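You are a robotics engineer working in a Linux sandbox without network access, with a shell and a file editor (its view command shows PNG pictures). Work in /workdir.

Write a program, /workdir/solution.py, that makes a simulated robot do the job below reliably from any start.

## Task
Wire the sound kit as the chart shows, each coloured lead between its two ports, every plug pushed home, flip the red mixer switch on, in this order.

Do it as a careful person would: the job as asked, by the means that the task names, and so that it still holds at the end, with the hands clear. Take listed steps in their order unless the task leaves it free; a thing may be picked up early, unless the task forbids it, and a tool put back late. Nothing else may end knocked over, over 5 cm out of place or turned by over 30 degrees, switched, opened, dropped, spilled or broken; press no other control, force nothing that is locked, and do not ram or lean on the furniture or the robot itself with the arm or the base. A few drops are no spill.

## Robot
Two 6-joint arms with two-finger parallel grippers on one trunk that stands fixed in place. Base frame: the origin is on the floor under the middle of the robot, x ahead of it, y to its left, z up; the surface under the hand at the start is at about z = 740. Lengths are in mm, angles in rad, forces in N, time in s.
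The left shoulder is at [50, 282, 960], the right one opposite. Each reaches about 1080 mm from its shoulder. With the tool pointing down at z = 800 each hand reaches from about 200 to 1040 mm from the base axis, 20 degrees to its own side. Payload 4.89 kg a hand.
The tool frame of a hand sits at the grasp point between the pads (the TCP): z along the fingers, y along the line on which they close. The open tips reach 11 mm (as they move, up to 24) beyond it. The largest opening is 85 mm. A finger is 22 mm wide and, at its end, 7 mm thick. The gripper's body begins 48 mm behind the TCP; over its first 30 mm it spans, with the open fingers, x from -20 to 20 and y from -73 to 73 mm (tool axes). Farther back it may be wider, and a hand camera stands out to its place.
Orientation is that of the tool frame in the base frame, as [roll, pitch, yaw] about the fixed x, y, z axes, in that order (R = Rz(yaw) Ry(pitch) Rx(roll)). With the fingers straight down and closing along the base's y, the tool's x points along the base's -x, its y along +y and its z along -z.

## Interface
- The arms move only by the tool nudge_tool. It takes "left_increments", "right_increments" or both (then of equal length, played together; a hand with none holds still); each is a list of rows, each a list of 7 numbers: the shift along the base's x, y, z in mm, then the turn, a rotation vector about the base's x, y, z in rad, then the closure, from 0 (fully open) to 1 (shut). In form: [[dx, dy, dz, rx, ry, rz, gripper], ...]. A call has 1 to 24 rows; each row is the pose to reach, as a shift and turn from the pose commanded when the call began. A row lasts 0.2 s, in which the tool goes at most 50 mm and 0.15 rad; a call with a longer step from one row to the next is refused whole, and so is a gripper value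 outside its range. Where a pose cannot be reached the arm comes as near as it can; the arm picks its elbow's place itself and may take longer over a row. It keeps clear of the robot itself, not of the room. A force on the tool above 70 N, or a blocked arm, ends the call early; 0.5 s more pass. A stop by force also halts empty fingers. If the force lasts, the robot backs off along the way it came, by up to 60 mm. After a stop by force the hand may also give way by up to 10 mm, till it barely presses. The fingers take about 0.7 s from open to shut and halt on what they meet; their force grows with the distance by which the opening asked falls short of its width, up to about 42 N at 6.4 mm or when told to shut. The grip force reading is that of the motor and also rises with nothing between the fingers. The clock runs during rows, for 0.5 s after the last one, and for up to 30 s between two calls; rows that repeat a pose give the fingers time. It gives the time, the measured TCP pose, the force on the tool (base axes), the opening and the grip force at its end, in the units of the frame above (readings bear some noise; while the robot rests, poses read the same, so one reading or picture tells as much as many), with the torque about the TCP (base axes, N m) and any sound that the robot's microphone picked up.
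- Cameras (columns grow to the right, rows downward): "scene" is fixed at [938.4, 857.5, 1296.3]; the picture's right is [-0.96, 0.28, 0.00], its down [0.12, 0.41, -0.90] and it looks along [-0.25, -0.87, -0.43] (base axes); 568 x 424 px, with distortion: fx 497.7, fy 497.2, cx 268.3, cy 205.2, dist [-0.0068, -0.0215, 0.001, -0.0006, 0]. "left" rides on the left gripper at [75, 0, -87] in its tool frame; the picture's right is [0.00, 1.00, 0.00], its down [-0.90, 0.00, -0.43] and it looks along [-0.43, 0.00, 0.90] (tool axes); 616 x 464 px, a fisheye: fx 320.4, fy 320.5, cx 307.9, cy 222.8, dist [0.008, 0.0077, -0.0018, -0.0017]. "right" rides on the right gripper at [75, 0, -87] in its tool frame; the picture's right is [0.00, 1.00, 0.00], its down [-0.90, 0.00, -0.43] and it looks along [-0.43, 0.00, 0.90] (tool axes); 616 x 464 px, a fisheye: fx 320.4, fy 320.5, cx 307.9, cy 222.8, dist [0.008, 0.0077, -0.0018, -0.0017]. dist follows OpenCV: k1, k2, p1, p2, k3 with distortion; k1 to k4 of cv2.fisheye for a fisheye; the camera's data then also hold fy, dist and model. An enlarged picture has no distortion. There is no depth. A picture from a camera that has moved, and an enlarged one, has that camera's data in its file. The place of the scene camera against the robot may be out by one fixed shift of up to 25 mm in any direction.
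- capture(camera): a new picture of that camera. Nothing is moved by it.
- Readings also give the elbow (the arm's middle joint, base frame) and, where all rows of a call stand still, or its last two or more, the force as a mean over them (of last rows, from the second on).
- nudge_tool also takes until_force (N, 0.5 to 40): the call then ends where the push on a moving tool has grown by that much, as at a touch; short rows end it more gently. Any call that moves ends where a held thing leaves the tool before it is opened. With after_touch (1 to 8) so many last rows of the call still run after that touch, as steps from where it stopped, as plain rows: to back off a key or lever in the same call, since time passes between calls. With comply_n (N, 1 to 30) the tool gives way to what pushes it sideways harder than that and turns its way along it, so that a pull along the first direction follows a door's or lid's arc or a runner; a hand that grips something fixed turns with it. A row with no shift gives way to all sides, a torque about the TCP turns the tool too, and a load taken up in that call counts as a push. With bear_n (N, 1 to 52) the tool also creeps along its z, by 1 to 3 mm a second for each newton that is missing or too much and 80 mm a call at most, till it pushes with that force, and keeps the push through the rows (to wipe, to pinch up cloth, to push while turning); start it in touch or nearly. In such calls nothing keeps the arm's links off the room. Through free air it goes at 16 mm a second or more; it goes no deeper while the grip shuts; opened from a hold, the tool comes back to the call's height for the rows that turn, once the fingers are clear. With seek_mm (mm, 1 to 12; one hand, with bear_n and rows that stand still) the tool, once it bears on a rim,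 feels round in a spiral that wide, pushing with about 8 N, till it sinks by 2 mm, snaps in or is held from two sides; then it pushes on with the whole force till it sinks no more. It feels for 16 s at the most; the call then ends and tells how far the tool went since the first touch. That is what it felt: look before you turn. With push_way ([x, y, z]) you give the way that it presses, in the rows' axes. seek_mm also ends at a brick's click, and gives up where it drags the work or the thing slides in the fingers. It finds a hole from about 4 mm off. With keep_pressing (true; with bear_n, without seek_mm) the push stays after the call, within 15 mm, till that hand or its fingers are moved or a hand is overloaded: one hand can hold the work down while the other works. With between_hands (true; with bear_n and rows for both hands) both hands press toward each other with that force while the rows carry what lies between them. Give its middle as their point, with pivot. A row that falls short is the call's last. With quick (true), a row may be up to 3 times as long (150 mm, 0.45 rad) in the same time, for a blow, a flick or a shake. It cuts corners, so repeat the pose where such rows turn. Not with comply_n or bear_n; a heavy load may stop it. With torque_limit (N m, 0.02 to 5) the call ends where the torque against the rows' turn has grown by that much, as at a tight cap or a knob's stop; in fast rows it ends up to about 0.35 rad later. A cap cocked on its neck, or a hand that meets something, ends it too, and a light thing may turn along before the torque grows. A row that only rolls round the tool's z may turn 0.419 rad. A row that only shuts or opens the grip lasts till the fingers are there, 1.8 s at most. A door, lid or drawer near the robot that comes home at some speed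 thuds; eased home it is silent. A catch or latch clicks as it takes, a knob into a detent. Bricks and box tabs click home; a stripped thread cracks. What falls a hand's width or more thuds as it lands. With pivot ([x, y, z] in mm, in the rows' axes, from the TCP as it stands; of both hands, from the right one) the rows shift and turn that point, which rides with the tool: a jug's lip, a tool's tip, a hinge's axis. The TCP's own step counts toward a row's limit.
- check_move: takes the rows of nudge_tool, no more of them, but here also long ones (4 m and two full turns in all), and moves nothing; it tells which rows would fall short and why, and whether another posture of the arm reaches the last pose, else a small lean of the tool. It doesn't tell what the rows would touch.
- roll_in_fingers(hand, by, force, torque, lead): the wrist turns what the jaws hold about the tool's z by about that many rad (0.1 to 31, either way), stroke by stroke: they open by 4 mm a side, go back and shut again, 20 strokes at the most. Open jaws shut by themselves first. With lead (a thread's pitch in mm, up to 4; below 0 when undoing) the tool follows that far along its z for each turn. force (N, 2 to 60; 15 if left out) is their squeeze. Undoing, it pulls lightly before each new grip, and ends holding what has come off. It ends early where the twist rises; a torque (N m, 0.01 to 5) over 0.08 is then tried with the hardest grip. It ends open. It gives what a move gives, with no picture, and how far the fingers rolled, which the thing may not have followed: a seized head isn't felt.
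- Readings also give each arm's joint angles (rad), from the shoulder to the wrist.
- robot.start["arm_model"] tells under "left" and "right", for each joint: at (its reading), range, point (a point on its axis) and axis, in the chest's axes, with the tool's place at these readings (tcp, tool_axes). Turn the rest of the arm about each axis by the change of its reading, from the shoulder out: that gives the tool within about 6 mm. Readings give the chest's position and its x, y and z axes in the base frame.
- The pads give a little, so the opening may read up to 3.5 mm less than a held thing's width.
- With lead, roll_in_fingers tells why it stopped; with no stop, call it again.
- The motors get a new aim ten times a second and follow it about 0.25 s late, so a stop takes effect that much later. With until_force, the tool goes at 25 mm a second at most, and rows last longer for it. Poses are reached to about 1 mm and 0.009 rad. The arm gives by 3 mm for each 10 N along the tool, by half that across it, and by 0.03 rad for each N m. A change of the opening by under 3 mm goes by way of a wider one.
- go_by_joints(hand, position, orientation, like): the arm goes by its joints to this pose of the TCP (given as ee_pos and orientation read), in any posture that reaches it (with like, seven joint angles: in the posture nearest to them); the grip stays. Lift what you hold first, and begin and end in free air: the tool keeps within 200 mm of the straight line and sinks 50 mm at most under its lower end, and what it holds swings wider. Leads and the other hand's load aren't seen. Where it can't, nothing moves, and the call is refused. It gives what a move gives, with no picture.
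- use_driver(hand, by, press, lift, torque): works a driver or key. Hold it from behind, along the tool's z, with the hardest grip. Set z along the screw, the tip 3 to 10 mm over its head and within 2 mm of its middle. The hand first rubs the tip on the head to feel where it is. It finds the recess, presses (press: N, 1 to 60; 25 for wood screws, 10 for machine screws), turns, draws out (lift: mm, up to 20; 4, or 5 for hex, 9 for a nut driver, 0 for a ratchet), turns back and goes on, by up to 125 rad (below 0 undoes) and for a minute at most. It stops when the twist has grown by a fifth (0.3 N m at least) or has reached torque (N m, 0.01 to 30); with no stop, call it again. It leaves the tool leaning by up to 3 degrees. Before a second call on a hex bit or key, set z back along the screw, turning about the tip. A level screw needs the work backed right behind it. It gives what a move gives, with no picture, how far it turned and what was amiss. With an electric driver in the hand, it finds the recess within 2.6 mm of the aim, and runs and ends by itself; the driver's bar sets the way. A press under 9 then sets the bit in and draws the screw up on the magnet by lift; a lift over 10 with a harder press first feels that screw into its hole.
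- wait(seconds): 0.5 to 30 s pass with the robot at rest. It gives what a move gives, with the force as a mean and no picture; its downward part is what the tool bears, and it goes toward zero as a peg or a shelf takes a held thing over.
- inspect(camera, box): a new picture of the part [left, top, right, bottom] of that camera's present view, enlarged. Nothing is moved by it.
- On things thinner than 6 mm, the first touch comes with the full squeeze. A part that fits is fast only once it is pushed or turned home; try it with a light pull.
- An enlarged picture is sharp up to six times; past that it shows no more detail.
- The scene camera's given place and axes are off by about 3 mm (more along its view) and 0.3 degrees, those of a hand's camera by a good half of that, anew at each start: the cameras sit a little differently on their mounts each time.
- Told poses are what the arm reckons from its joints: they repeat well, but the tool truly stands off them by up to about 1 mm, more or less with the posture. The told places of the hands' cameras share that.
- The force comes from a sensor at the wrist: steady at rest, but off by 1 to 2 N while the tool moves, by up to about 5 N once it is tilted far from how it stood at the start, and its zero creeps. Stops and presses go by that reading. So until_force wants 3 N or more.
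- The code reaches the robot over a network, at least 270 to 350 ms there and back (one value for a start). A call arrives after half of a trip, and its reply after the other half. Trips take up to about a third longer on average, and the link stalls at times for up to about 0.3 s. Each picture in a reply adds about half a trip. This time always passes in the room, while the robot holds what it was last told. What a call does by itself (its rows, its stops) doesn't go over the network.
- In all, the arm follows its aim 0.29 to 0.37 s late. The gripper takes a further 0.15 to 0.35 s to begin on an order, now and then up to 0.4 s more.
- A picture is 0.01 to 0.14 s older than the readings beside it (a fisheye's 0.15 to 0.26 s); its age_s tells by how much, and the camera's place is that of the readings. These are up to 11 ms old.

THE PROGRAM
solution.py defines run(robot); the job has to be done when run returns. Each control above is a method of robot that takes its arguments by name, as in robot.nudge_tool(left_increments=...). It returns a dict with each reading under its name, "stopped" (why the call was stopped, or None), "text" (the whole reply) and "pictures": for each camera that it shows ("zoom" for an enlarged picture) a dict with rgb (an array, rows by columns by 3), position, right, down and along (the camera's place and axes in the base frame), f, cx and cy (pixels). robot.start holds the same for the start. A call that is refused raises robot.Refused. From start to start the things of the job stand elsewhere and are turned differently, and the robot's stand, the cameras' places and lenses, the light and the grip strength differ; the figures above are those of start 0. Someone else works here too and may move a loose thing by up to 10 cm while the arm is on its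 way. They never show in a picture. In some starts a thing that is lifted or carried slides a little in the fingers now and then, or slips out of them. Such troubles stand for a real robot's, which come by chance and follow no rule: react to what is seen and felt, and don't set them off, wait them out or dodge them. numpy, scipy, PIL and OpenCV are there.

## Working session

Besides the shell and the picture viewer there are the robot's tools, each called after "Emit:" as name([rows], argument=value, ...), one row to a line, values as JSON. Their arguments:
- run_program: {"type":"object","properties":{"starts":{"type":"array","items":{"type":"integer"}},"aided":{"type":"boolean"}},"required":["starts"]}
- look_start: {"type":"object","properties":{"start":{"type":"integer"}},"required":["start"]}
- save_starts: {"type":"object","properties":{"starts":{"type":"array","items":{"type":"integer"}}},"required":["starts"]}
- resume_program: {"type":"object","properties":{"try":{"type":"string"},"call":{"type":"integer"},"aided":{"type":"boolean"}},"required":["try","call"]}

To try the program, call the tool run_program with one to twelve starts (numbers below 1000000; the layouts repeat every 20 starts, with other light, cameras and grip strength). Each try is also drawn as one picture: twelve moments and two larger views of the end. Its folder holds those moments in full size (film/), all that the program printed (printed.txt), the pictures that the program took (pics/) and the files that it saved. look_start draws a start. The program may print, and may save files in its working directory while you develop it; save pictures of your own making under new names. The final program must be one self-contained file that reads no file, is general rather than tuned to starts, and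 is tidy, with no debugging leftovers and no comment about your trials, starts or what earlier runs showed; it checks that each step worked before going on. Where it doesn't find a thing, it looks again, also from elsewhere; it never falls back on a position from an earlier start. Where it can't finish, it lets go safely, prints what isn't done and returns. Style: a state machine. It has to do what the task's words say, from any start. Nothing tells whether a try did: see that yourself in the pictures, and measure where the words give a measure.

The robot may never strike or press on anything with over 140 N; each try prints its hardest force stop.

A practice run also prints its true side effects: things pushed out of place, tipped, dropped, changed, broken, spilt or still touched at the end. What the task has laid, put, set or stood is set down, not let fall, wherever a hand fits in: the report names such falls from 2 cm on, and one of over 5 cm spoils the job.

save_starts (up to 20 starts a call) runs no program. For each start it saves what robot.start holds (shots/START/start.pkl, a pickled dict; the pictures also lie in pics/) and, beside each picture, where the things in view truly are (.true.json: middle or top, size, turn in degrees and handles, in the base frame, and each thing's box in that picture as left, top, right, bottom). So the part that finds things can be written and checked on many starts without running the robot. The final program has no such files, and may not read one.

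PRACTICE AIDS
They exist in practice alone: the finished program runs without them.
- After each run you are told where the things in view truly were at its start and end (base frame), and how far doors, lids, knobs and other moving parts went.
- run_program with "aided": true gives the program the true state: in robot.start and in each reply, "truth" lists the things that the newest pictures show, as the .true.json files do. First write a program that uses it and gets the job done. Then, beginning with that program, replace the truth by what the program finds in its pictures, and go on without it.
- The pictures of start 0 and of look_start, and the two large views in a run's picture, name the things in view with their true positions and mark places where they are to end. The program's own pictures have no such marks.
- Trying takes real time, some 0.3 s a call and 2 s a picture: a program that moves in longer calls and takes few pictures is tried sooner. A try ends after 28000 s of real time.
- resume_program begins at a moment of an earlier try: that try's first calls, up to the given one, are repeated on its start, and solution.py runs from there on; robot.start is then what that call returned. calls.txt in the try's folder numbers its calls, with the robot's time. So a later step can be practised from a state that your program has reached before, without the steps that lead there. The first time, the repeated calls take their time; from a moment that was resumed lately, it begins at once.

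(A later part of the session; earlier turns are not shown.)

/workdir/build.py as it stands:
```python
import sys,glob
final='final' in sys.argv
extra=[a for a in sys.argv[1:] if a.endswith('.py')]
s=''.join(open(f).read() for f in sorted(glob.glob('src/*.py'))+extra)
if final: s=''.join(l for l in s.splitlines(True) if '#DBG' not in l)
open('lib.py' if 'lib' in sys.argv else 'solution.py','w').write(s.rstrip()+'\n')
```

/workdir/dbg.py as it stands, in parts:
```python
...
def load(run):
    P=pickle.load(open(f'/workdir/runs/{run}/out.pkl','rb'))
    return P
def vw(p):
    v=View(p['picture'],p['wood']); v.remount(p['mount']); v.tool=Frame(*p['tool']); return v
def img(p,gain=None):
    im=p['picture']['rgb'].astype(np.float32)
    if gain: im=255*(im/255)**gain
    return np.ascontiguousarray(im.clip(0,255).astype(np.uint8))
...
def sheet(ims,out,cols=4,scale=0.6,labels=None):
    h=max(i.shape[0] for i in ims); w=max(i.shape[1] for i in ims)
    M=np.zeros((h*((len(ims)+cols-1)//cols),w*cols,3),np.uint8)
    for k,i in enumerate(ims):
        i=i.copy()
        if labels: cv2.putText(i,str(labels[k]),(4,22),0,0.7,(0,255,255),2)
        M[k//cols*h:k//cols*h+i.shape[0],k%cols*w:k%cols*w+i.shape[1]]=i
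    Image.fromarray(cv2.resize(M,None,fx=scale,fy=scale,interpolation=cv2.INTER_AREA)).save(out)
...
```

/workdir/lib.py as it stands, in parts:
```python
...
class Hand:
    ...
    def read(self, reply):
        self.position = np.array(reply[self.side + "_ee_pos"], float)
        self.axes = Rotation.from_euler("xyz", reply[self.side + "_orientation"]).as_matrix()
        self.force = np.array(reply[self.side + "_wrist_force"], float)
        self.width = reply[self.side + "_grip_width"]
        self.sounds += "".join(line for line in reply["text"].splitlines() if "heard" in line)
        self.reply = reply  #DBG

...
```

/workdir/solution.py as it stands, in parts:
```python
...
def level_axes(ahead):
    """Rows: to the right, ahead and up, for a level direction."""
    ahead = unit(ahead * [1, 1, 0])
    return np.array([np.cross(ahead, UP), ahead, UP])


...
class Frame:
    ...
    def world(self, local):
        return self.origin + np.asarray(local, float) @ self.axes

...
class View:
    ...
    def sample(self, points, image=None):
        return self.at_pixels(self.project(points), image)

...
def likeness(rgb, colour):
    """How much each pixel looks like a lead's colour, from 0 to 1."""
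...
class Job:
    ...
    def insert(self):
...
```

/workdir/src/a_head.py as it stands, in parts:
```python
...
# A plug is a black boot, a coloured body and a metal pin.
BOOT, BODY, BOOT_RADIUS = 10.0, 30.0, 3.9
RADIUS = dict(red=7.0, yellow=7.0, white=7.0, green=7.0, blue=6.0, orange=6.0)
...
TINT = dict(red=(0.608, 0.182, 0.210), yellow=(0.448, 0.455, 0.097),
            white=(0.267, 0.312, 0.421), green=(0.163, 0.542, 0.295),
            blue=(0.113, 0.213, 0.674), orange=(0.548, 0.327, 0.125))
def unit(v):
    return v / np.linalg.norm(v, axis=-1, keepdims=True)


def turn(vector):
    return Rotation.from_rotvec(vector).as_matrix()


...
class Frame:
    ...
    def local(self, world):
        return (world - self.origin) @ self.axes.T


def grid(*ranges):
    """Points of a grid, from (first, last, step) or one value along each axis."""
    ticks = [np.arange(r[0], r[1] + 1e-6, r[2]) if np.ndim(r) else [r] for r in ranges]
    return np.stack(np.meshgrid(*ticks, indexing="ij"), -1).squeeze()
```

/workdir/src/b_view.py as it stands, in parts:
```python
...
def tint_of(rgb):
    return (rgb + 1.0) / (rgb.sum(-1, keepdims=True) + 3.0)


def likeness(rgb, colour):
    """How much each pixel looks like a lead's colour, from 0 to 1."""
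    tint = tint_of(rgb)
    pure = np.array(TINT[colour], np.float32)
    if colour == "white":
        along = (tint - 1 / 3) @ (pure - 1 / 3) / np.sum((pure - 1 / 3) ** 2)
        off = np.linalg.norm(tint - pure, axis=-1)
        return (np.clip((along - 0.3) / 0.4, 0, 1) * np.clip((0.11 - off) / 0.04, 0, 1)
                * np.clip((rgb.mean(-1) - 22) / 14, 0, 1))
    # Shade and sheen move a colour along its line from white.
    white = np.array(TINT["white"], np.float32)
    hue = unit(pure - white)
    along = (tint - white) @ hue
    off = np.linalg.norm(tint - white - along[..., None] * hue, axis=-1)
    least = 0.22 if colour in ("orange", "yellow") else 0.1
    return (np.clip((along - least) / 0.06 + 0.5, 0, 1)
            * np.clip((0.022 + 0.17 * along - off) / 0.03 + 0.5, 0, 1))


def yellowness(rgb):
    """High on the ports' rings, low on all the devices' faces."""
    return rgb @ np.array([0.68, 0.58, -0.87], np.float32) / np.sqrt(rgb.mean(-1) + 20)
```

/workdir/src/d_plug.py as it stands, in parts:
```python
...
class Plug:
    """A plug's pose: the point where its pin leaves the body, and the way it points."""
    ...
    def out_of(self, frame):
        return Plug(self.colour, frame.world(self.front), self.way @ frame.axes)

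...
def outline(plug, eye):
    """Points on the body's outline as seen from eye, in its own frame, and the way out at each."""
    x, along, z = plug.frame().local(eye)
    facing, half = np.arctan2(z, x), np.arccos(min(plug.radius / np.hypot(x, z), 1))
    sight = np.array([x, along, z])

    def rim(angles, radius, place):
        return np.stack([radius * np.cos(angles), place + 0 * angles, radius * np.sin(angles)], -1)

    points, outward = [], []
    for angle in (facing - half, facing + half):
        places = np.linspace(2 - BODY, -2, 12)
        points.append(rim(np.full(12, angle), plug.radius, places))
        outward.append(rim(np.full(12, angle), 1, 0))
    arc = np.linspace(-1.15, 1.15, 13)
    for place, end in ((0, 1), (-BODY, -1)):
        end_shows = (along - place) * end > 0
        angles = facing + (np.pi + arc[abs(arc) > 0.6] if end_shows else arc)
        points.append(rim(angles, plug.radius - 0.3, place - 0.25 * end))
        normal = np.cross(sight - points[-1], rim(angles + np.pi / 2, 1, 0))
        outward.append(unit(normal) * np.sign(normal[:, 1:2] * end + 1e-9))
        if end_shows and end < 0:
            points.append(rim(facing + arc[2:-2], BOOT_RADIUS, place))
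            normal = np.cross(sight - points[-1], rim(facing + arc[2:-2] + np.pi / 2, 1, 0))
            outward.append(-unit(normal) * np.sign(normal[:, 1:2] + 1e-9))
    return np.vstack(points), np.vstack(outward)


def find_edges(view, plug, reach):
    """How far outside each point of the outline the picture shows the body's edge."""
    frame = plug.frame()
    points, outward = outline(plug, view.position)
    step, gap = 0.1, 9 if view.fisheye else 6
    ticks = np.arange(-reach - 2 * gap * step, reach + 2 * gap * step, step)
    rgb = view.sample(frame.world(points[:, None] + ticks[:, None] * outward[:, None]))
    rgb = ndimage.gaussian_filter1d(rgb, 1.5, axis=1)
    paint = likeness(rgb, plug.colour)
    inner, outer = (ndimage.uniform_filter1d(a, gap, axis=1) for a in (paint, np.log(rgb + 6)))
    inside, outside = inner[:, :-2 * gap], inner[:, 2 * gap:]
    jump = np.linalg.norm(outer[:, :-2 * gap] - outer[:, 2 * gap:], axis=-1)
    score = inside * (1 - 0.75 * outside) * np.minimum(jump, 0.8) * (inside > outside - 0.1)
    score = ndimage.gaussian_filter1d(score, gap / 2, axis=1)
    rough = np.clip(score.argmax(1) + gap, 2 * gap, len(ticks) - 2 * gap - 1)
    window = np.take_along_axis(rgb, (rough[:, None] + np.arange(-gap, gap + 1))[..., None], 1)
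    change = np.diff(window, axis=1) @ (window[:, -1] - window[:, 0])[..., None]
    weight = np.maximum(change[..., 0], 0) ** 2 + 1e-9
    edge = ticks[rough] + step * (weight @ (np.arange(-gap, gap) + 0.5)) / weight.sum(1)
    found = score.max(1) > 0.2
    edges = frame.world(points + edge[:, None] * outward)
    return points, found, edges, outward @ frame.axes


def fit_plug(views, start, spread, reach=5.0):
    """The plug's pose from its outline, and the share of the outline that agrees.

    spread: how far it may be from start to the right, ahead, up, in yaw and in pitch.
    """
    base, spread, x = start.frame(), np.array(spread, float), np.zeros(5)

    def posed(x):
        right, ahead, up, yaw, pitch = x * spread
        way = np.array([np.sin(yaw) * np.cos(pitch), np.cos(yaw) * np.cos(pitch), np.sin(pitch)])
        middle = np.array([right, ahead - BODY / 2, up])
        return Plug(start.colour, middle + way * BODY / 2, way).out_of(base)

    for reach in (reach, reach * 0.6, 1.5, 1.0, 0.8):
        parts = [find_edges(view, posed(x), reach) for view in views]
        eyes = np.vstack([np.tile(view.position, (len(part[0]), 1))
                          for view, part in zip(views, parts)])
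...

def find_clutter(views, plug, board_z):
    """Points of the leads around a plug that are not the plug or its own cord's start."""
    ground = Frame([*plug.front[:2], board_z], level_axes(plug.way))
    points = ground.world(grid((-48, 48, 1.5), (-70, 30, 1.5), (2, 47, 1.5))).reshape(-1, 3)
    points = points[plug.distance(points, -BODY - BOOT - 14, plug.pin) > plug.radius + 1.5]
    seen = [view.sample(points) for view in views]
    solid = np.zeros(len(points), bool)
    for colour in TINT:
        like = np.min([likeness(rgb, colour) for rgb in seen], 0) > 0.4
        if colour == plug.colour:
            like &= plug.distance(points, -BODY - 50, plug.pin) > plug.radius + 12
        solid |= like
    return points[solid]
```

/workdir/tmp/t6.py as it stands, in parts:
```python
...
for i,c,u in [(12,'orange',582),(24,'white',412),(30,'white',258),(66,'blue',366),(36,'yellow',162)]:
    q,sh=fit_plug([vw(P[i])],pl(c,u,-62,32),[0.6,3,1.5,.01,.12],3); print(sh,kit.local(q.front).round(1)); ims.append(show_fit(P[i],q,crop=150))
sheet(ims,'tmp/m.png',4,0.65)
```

View /workdir/tmp/m.png

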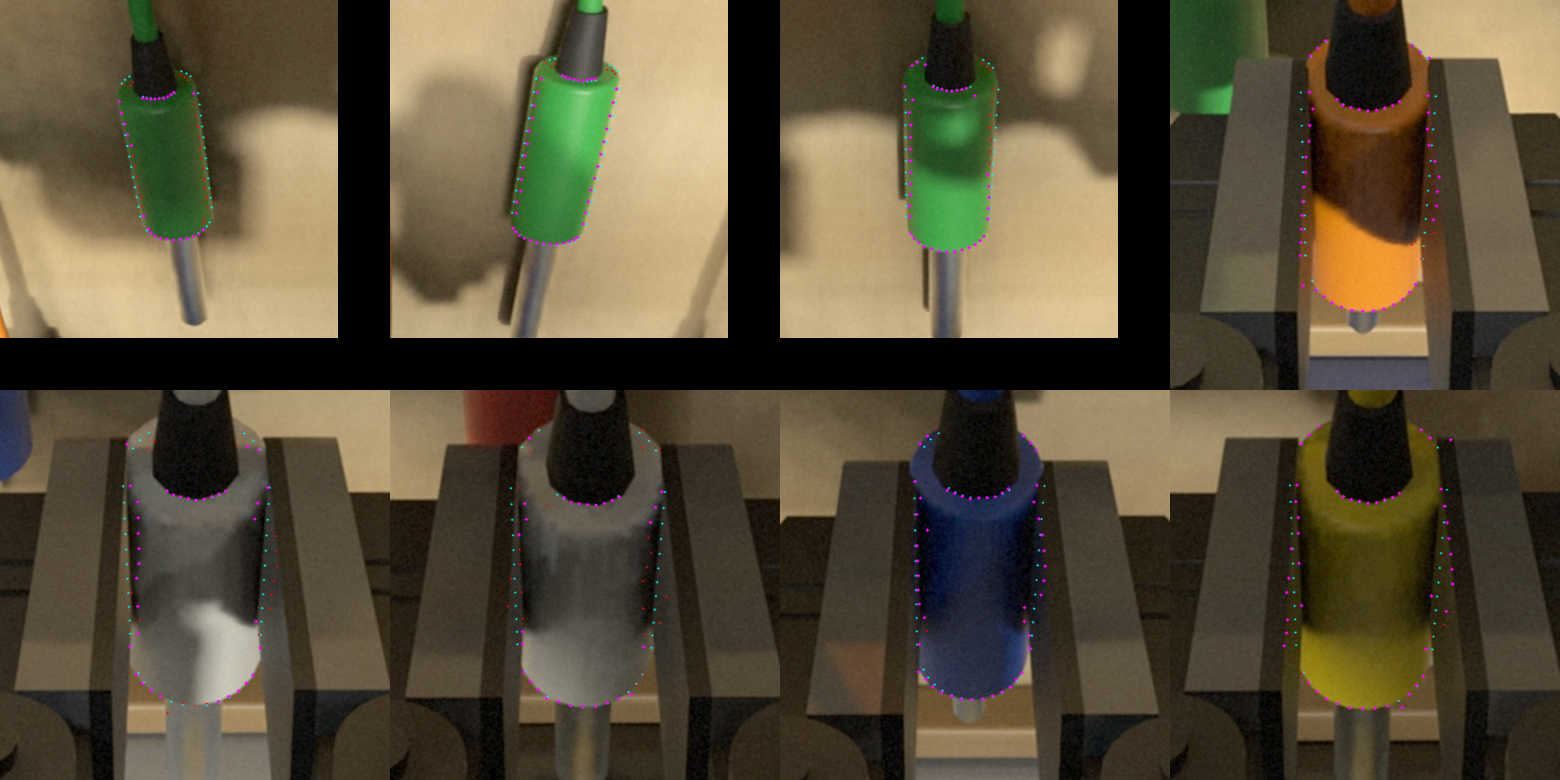

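```bash
cd /workdir && ls -la --time-style=full-iso runs/009_start0 | head; ls -la --time-style=full-iso solution.py; head -12 runs/009_start0/calls.txt | cut -c1-200; python3 - <<'E'
import sys; sys.path.insert(0,'.')
from dbg import *
P=load('009_start0')
yaw=np.radians(-138.15); kit=Frame([998.6,169.6,748.5],level_axes(np.array([-np.sin(yaw),np.cos(yaw),0])))
v=vw(P[69])
for n in (-70,-85):
  pts=kit.world([[549+x,n,7.5] for x in np.arange(-10,10.1,0.5)])
  rgb=v.sample(pts); print(np.c_[np.arange(-10,10.1,.5),rgb.round(),likeness(rgb,'green').round(2)].T)
E
```

```text
total 86804
drwxr-xr-x  4 agent agent     4096 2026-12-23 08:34:29.920365826 +0000 .
drwxr-xr-x 26 agent agent     4096 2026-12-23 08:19:34.032406059 +0000 ..
-rw-r--r--  1 agent agent     6498 1970-01-01 00:00:00.000000000 +0000 calls.txt
drwxr-xr-x  2 agent agent     4096 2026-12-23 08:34:29.900365827 +0000 film
-rw-r--r--  1 agent agent  1410371 1970-01-01 00:00:00.000000000 +0000 film.png
-rw-r--r--  1 agent agent 87396445 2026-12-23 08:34:11.224366665 +0000 out.pkl
drwxr-xr-x  2 agent agent     4096 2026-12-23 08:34:10.880150365 +0000 pics
-rw-r--r--  1 agent agent     8991 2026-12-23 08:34:11.148366669 +0000 printed.txt
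-rw-r--r--  1 agent agent    36863 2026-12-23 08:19:34.038747425 +0000 solution.py
-rw-r--r-- 1 agent agent 36863 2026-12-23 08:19:12.389989006 +0000 solution.py
1 3.4 s nudge_tool
2 7.6 s nudge_tool
3 8.0 s capture
4 11.4 s nudge_tool
5 11.8 s inspect
6 15.3 s nudge_tool
7 15.7 s inspect
8 18.6 s nudge_tool
9 19.0 s inspect
10 22.1 s nudge_tool
11 22.5 s inspect
12 25.4 s nudge_tool
[[-10.          -9.5         -9.          -8.5         -8.          -7.5         -7.          -6.5         -6.          -5.5         -5.          -4.5         -4.          -3.5         -3.
   -2.5         -2.          -1.5         -1.          -0.5          0.           0.5          1.           1.5          2.           2.5          3.           3.5          4.           4.5
    5.           5.5          6.           6.5          7.           7.5          8.           8.5          9.           9.5         10.        ]
 [ 34.          31.          27.          22.          21.          46.          43.          33.          31.          27.          23.          21.          22.          21.          19.
   17.          14.          14.          14.          14.          14.          13.          14.          11.          14.          15.          15.          15.          15.          23.
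   23.          28.          35.          50.          51.          45.          44.          46.          49.          49.          51.        ]
 [ 32.          30.          24.          20.          19.          57.          62.          57.          56.          52.          50.          48.          49.          48.          45.
   44.          41.          40.          40.          39.          40.          40.          40.          38.          42.          42.          43.          43.          39.          46.
   44.          48.          51.          60.          53.          42.          42.          43.          46.          48.          48.        ]
 [ 26.          24.          19.          12.           6.          44.          35.          27.          29.          28.          24.          24.          24.          25.          23.
   23.          18.          20.          21.          21.          21.          23.          23.          18.          20.          21.          21.          21.          18.          28.
   24.          28.          32.          46.          44.          34.          33.          37.          38.          41.          44.        ]
 [  0.           0.           0.           0.           0.           0.           0.           0.           0.           0.           0.           0.11         0.06         0.36000001   0.54000002
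    1.           0.99000001   1.           1.           1.           1.           1.           1.           1.           1.           1.           1.           1.           0.60000002   0.28999999
    0.           0.           0.           0.           0.           0.           0.           0.           0.           0.           0.        ]]
[[-10.    -9.5   -9.    -8.5   -8.    -7.5   -7.    -6.5   -6.    -5.5   -5.    -4.5   -4.    -3.5   -3.    -2.5   -2.    -1.5   -1.    -0.5    0.     0.5    1.     1.5    2.     2.5    3.     3.5
    4.     4.5    5.     5.5    6.     6.5    7.     7.5    8.     8.5    9.     9.5   10.  ]
 [ 28.    24.    22.    22.    21.    54.    39.    31.    26.    25.    20.    20.    19.    16.    17.    15.    17.    16.    13.    15.    12.    11.    12.    11.    14.    15.    15.    14.
   12.    16.    18.    20.    23.    32.    34.    36.    38.    40.    41.    41.    43.  ]
 [ 29.    25.    21.    21.    21.    63.    55.    51.    47.    46.    44.    44.    43.    42.    44.    41.    43.    43.    40.    41.    39.    39.    41.    40.    44.    47.    47.    46.
   43.    48.    50.    50.    49.    53.    39.    34.    37.    40.    40.    41.    41.  ]
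 [ 23.    18.    15.    15.     9.    52.    35.    28.    23.    22.    19.    20.    19.    19.    22.    22.    25.    22.    21.    22.    17.    16.    19.    17.    20.    24.    24.    23.
   16.    23.    24.    22.    21.    32.    28.    31.    33.    34.    35.    37.    39.  ]
 [  0.     0.     0.     0.     0.     0.     0.     0.     0.     0.     0.     0.     0.     0.38   1.     1.     1.     1.     1.     1.     1.     1.     1.     1.     1.     1.     1.     1.
    1.     1.     1.     0.2    0.     0.     0.     0.     0.     0.     0.     0.     0.  ]]
```

```bash
cd /workdir && python3 - <<'E'
s=open('src/b_view.py').read()
a=s.index('def likeness'); b=s.index('def yellowness')
s=s[:a]+'''def likeness(rgb, colour):
    """How much each pixel looks like a lead's colour, from 0 to 1."""
    tint, pure = tint_of(rgb), np.array(TINT[colour], np.float32)
    white, wood = np.array(TINT["white"], np.float32), np.full(3, 1 / 3, np.float32)
    if colour == "white":
        along = (tint - wood) @ (white - wood) / np.sum((white - wood) ** 2)
        off = np.linalg.norm(tint - white, axis=-1)
        return ramp(along, 0.3, 0.7) * ramp(off, 0.11, 0.07) * ramp(rgb.mean(-1), 18, 30)
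    # Sheen moves a colour toward the white of the lamps or toward the board's wood.
    warm, best = colour in ("orange", "yellow"), 0
    for pale, least in ((white, 0.22 if warm else 0.1), (wood, 0.15 if warm else 0.08)):
        hue = unit(pure - pale)
        along = (tint - pale) @ hue
        off = np.linalg.norm(tint - pale - along[..., None] * hue, axis=-1)
        best = np.maximum(best, ramp(along, least - 0.03, least + 0.03)
                          * ramp(off - 0.17 * along, 0.037, 0.007))
    return best


'''+s[b:]
open('src/b_view.py','w').write(s)
s=open('src/a_head.py').read()
s=s.replace('''def turn(vector)''','''def ramp(values, zero, one):
    return np.clip((values - zero) / (one - zero), 0, 1)


def turn(vector)''')
open('src/a_head.py','w').write(s)
s=open('src/d_plug.py').read()
a=s.index('def find_edges'); b=s.index('def find_clutter')
s=s[:a]+'''def find_edges(view, plug, reach):
    """Points of the outline, whether each shows an edge within reach, that edge and its normal."""
    frame = plug.frame()
    points, outward = outline(plug, view.position)
    step, margin = 0.1, 20
    ticks = np.arange(-reach - margin * step, reach + (margin + 0.5) * step, step)
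    across = unit(np.cross(outward, points - frame.local(view.position)))
    rays = points[:, None] + ticks[:, None] * outward[:, None]
    rgb = np.mean([view.sample(frame.world(rays + shift * across[:, None]))
                   for shift in (-0.4, -0.2, 0, 0.2, 0.4)], 0)
    slope = np.linalg.norm(ndimage.gaussian_filter1d(np.sqrt(rgb + 4), 2, 1, order=1), axis=-1)
    slope = slope[:, margin:-margin] / step
    paint = ndimage.uniform_filter1d(likeness(rgb, plug.colour), 12, 1)
    border = paint[:, margin - 13:-margin - 13] * (1 - 0.85 * paint[:, margin + 11:11 - margin])
    peak = slope == ndimage.maximum_filter1d(slope, 7, 1)
    peak[:, [0, -1]] = False
    score = peak * (slope > 0.5) * np.sqrt(np.minimum(slope, 3)) * (border + 0.25 / reach ** 2)
    edge = ticks[margin + score.argmax(1)]
    return (points, score.max(1) > 0.2, frame.world(points + edge[:, None] * outward),
            outward @ frame.axes)


def fit_plug(views, start, spread, reach=5.0, held=False):
    """The plug's pose from its outline, and the share of it that the pictures bear out.

    spread: how far it may be from start to the right, ahead, up, in yaw and in pitch.
    Between the pads only the ends of the body show.
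    """
    base, spread, x = start.frame(), np.array(spread, float), np.zeros(5)

    def posed(x):
        right, ahead, up, yaw, pitch = x * spread
        way = np.array([np.sin(yaw) * np.cos(pitch), np.cos(yaw) * np.cos(pitch), np.sin(pitch)])
        middle = np.array([right, ahead - BODY / 2, up])
        return Plug(start.colour, middle + way * BODY / 2, way).out_of(base)

    for reach in (reach, reach * 0.6, 1.6, 1.1, 0.9):
        parts = [find_edges(view, posed(x), reach) for view in views]
        eyes = np.vstack([np.tile(view.position, (len(part[0]), 1))
                          for view, part in zip(views, parts)])
        points, found, edges, outward = (np.concatenate(column) for column in zip(*parts))
        ends = (points[:, 1] > -1) | (points[:, 1] < 1 - BODY)
        found &= ends | (not held)
        sight = unit(edges - eyes)
        normals = unit(outward - sight * np.sum(outward * sight, 1, keepdims=True))

        def gaps(x):
            return np.sum((posed(x).frame().world(points) - edges) * normals, 1)

        def misfit(x):
            gap = gaps(x)[found] / (0.15 + 0.12 * reach)
            return np.append(np.sign(gap) * np.sqrt(np.log1p(gap ** 2)), x)

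        x = optimize.least_squares(misfit, x, max_nfev=15).x
    plug, agree = posed(x), found & (abs(gaps(x)) < 0.45)
    skin = plug.frame().world(grid((-3, 3, 3), (4 - BODY, -3, 2), plug.radius - 1))
    painted = np.mean([likeness(view.sample(skin), plug.colour) for view in views])
    return plug, min(agree[ends].mean(), 1 if held else agree[~ends].mean(), 2 * painted)


'''+s[b:]
open('src/d_plug.py','w').write(s)
E
python3 build.py lib; sed -i 's/\[0.6,3,1.5,.01,.12\],3)/[0.6,1.5,0.7,.01,.12],3,True)/; s/; v=vw(P\[i\]); rgb=.*//' tmp/t6.py; python3 tmp/t6.py
```

```text
0.6388888888888888
1.0 [582.7 -62.3  31.9]
0.9285714285714286 [412.1 -61.7  32.1]
1.0 [257.9 -62.7  32.4]
1.0 [367.1 -62.9  31.6]
1.0 [162.7 -61.3  32.1]
```

View /workdir/tmp/m.png

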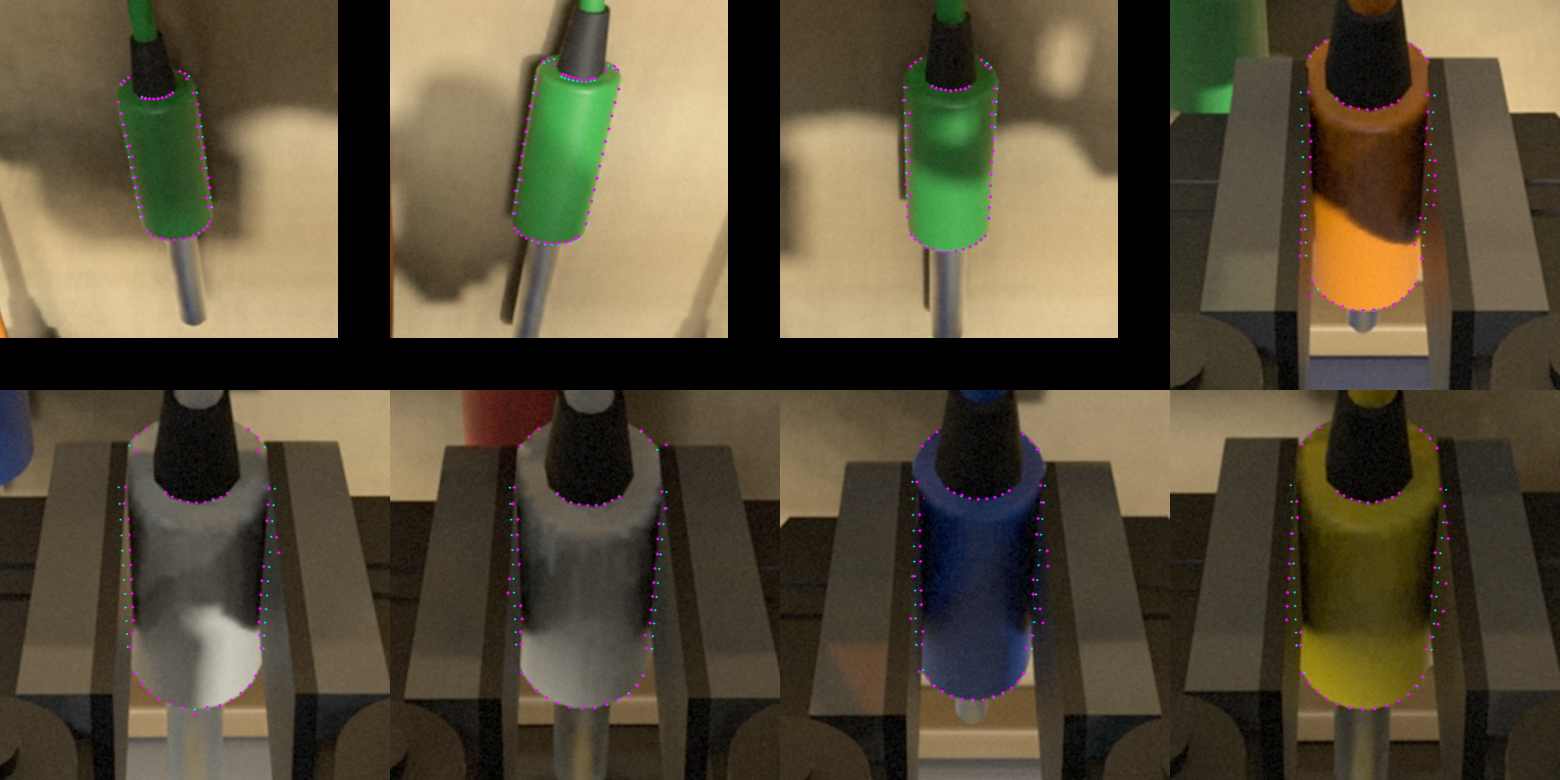

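```bash
cd /workdir && cat > tmp/t7.py <<'E'
import sys; sys.path.insert(0,'.')
from dbg import *
import re
P=load('009_start0')
yaw=np.radians(-138.15); kit=Frame([998.6,169.6,748.5],level_axes(np.array([-np.sin(yaw),np.cos(yaw),0])))
def pl(c,u,n,z,yw=0): return Plug(c,kit.world([u,n,z]),np.array([np.sin(np.radians(yw)),np.cos(np.radians(yw)),0])@kit.axes)
for l in open('runs/009_start0/printed.txt'):
    m=re.match(r'  lying #(\d+) (\w+) \[(.*?)\] yaw (\S+)',l)
    if not m: continue
    i=int(m[1]); c=m[2]; f=[float(x) for x in m[3].split()]
    vs=[vw(P[j]) for j in (i-2,i-1,i)]
    q,sh=fit_plug(vs,pl(c,*f,float(m[4])),[5,5,4,.2,.15])
    q0,sh0=fit_plug(vs,pl(c,*f,float(m[4])),[5,5,4,.2,.0001])
    res={k:[] for k in ('sideF','sideR','front','rear','boot')}
    for v in vs:
        pts,found,edges,out=find_edges(v,q0,1.0)
        g=np.sum((edges-q0.frame().world(pts))*out,1)
        r=np.hypot(pts[:,0],pts[:,2])
        for k,msk in dict(sideF=(pts[:,1]<-1)&(pts[:,1]>-15),sideR=(pts[:,1]<-15)&(pts[:,1]>-29),front=pts[:,1]>-1,rear=(pts[:,1]<-29)&(r>5),boot=r<5).items():
            res[k]+=list(g[msk&found])
    print(c,kit.local(q.front).round(1),np.degrees(np.arcsin(q.way[2])).round(1),round(sh,2),kit.local(q0.front).round(1),{k:round(float(np.median(x)),2) for k,x in res.items()})
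E
python3 tmp/t7.py
```

```text
orange [376.7 -63.7   6. ] 1.7 0.76 [376.7 -63.8   5.7] {'sideF': 0.0, 'sideR': 0.0, 'front': 0.2, 'rear': 0.2, 'boot': 0.3}
orange [323.5 -66.8   5.7] 1.8 0.9 [323.6 -66.9   5.4] {'sideF': -0.1, 'sideR': -0.1, 'front': 0.2, 'rear': 0.1, 'boot': 0.2}
white [152.6 -63.8   7.6] 2.3 0.97 [152.6 -64.2   7.2] {'sideF': 0.0, 'sideR': 0.05, 'front': 0.3, 'rear': 0.0, 'boot': 0.2}
white [124.4 -80.8   7.3] 0.5 0.93 [124.5 -80.8   7.2] {'sideF': -0.1, 'sideR': 0.1, 'front': 0.1, 'rear': 0.1, 'boot': 0.0}
yellow [ 40.7 -63.7   7.3] 1.9 0.9 [ 40.7 -64.    7.1] {'sideF': 0.05, 'sideR': 0.1, 'front': 0.2, 'rear': 0.0, 'boot': 0.2}
yellow [-13.5 -63.6   7.2] 1.7 0.92 [-13.4 -63.8   6.9] {'sideF': 0.0, 'sideR': 0.0, 'front': 0.2, 'rear': 0.0, 'boot': 0.2}
red [212.8 -63.3   7.1] 1.8 0.93 [212.8 -63.5   6.8] {'sideF': -0.2, 'sideR': 0.0, 'front': 0.2, 'rear': 0.05, 'boot': 0.2}
red [262.6 -72.3   7.3] 2.3 0.92 [262.4 -72.4   6.9] {'sideF': 0.0, 'sideR': -0.1, 'front': 0.2, 'rear': 0.1, 'boot': 0.3}
blue [436.5 -63.7   6.5] 1.6 0.97 [436.5 -63.8   6.3] {'sideF': -0.1, 'sideR': 0.0, 'front': 0.2, 'rear': 0.0, 'boot': 0.2}
blue [487.5 -72.7   5.9] 2.7 0.98 [487.3 -72.8   5.1] {'sideF': 0.0, 'sideR': 0.05, 'front': 0.5, 'rear': 0.0, 'boot': 0.1}
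green [548.7 -63.2   7. ] 1.7 0.64 [548.9 -63.9   7.4] {'sideF': -0.4, 'sideR': -0.4, 'front': 0.1, 'rear': -0.1, 'boot': 0.1}
green [548.9 -63.6   7.3] 1.3 0.47 [548.9 -63.9   7.3] {'sideF': -0.4, 'sideR': -0.4, 'front': 0.1, 'rear': -0.15, 'boot': 0.2}
green [548.7 -63.4   7.1] 1.8 0.71 [548.8 -63.9   7.3] {'sideF': -0.2, 'sideR': -0.45, 'front': 0.1, 'rear': 0.0, 'boot': 0.2}
```

```bash
cd /workdir && sed -i 's/points.append(rim(angles, plug.radius - 0.3, place - 0.25 \* end))/points.append(rim(angles, plug.radius - 0.2, place - 0.1 * end))/' src/d_plug.py && sed -i 's/BOOT, BODY, BOOT_RADIUS = 10.0, 30.0, 3.9/BOOT, BODY, BOOT_RADIUS = 10.0, 30.0, 3.65/' src/a_head.py && python3 build.py lib && python3 tmp/t7.py; python3 - <<'E'
import sys; sys.path.insert(0,'/workdir')
from dbg import *
P=load('009_start0')
sheet([img(P[i],0.8) for i in (0,3,4)],'/workdir/tmp/m.png',3,0.85)
E
```

```text
orange [376.7 -63.7   5.7] 0.6 0.76 [376.7 -63.8   5.6] {'sideF': 0.0, 'sideR': -0.1, 'front': 0.0, 'rear': 0.05, 'boot': 0.1}
orange [323.5 -66.9   5.3] 0.6 0.89 [323.5 -66.9   5.2] {'sideF': -0.1, 'sideR': -0.1, 'front': 0.1, 'rear': 0.0, 'boot': 0.1}
white [152.6 -63.8   7.2] 1.1 0.97 [152.6 -64.    7. ] {'sideF': 0.1, 'sideR': 0.1, 'front': 0.1, 'rear': 0.0, 'boot': 0.2}
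white [124.4 -80.7   6.8] -0.6 0.97 [124.3 -80.7   6.9] {'sideF': 0.0, 'sideR': 0.1, 'front': 0.0, 'rear': -0.1, 'boot': -0.1}
yellow [ 40.7 -63.8   7. ] 0.6 0.92 [ 40.7 -63.9   6.9] {'sideF': 0.0, 'sideR': 0.1, 'front': 0.1, 'rear': -0.1, 'boot': 0.1}
yellow [-13.5 -63.6   6.8] 0.5 0.92 [-13.5 -63.7   6.8] {'sideF': 0.0, 'sideR': 0.0, 'front': 0.1, 'rear': -0.1, 'boot': 0.1}
red [212.8 -63.4   6.7] 0.6 0.93 [212.7 -63.4   6.6] {'sideF': -0.2, 'sideR': -0.1, 'front': 0.1, 'rear': -0.15, 'boot': 0.1}
red [262.5 -72.3   7. ] 1.1 0.92 [262.4 -72.3   6.8] {'sideF': 0.0, 'sideR': -0.1, 'front': 0.1, 'rear': -0.05, 'boot': 0.2}
blue [436.5 -63.7   6.1] 0.5 0.99 [436.4 -63.7   6. ] {'sideF': -0.1, 'sideR': 0.0, 'front': 0.0, 'rear': -0.1, 'boot': 0.1}
blue [487.5 -72.7   5.5] 1.6 0.96 [487.4 -72.8   5.1] {'sideF': 0.0, 'sideR': 0.05, 'front': 0.2, 'rear': -0.05, 'boot': 0.2}
green [548.7 -63.3   6.7] 0.4 0.68 [548.7 -63.4   6.7] {'sideF': -0.4, 'sideR': -0.5, 'front': 0.1, 'rear': -0.2, 'boot': 0.0}
green [548.8 -63.5   6.8] 0.4 0.68 [548.8 -63.6   6.8] {'sideF': -0.3, 'sideR': -0.5, 'front': 0.0, 'rear': -0.25, 'boot': 0.1}
green [548.6 -63.3   6.6] 0.7 0.69 [548.7 -63.5   6.7] {'sideF': -0.25, 'sideR': -0.4, 'front': 0.0, 'rear': -0.1, 'boot': 0.1}
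```

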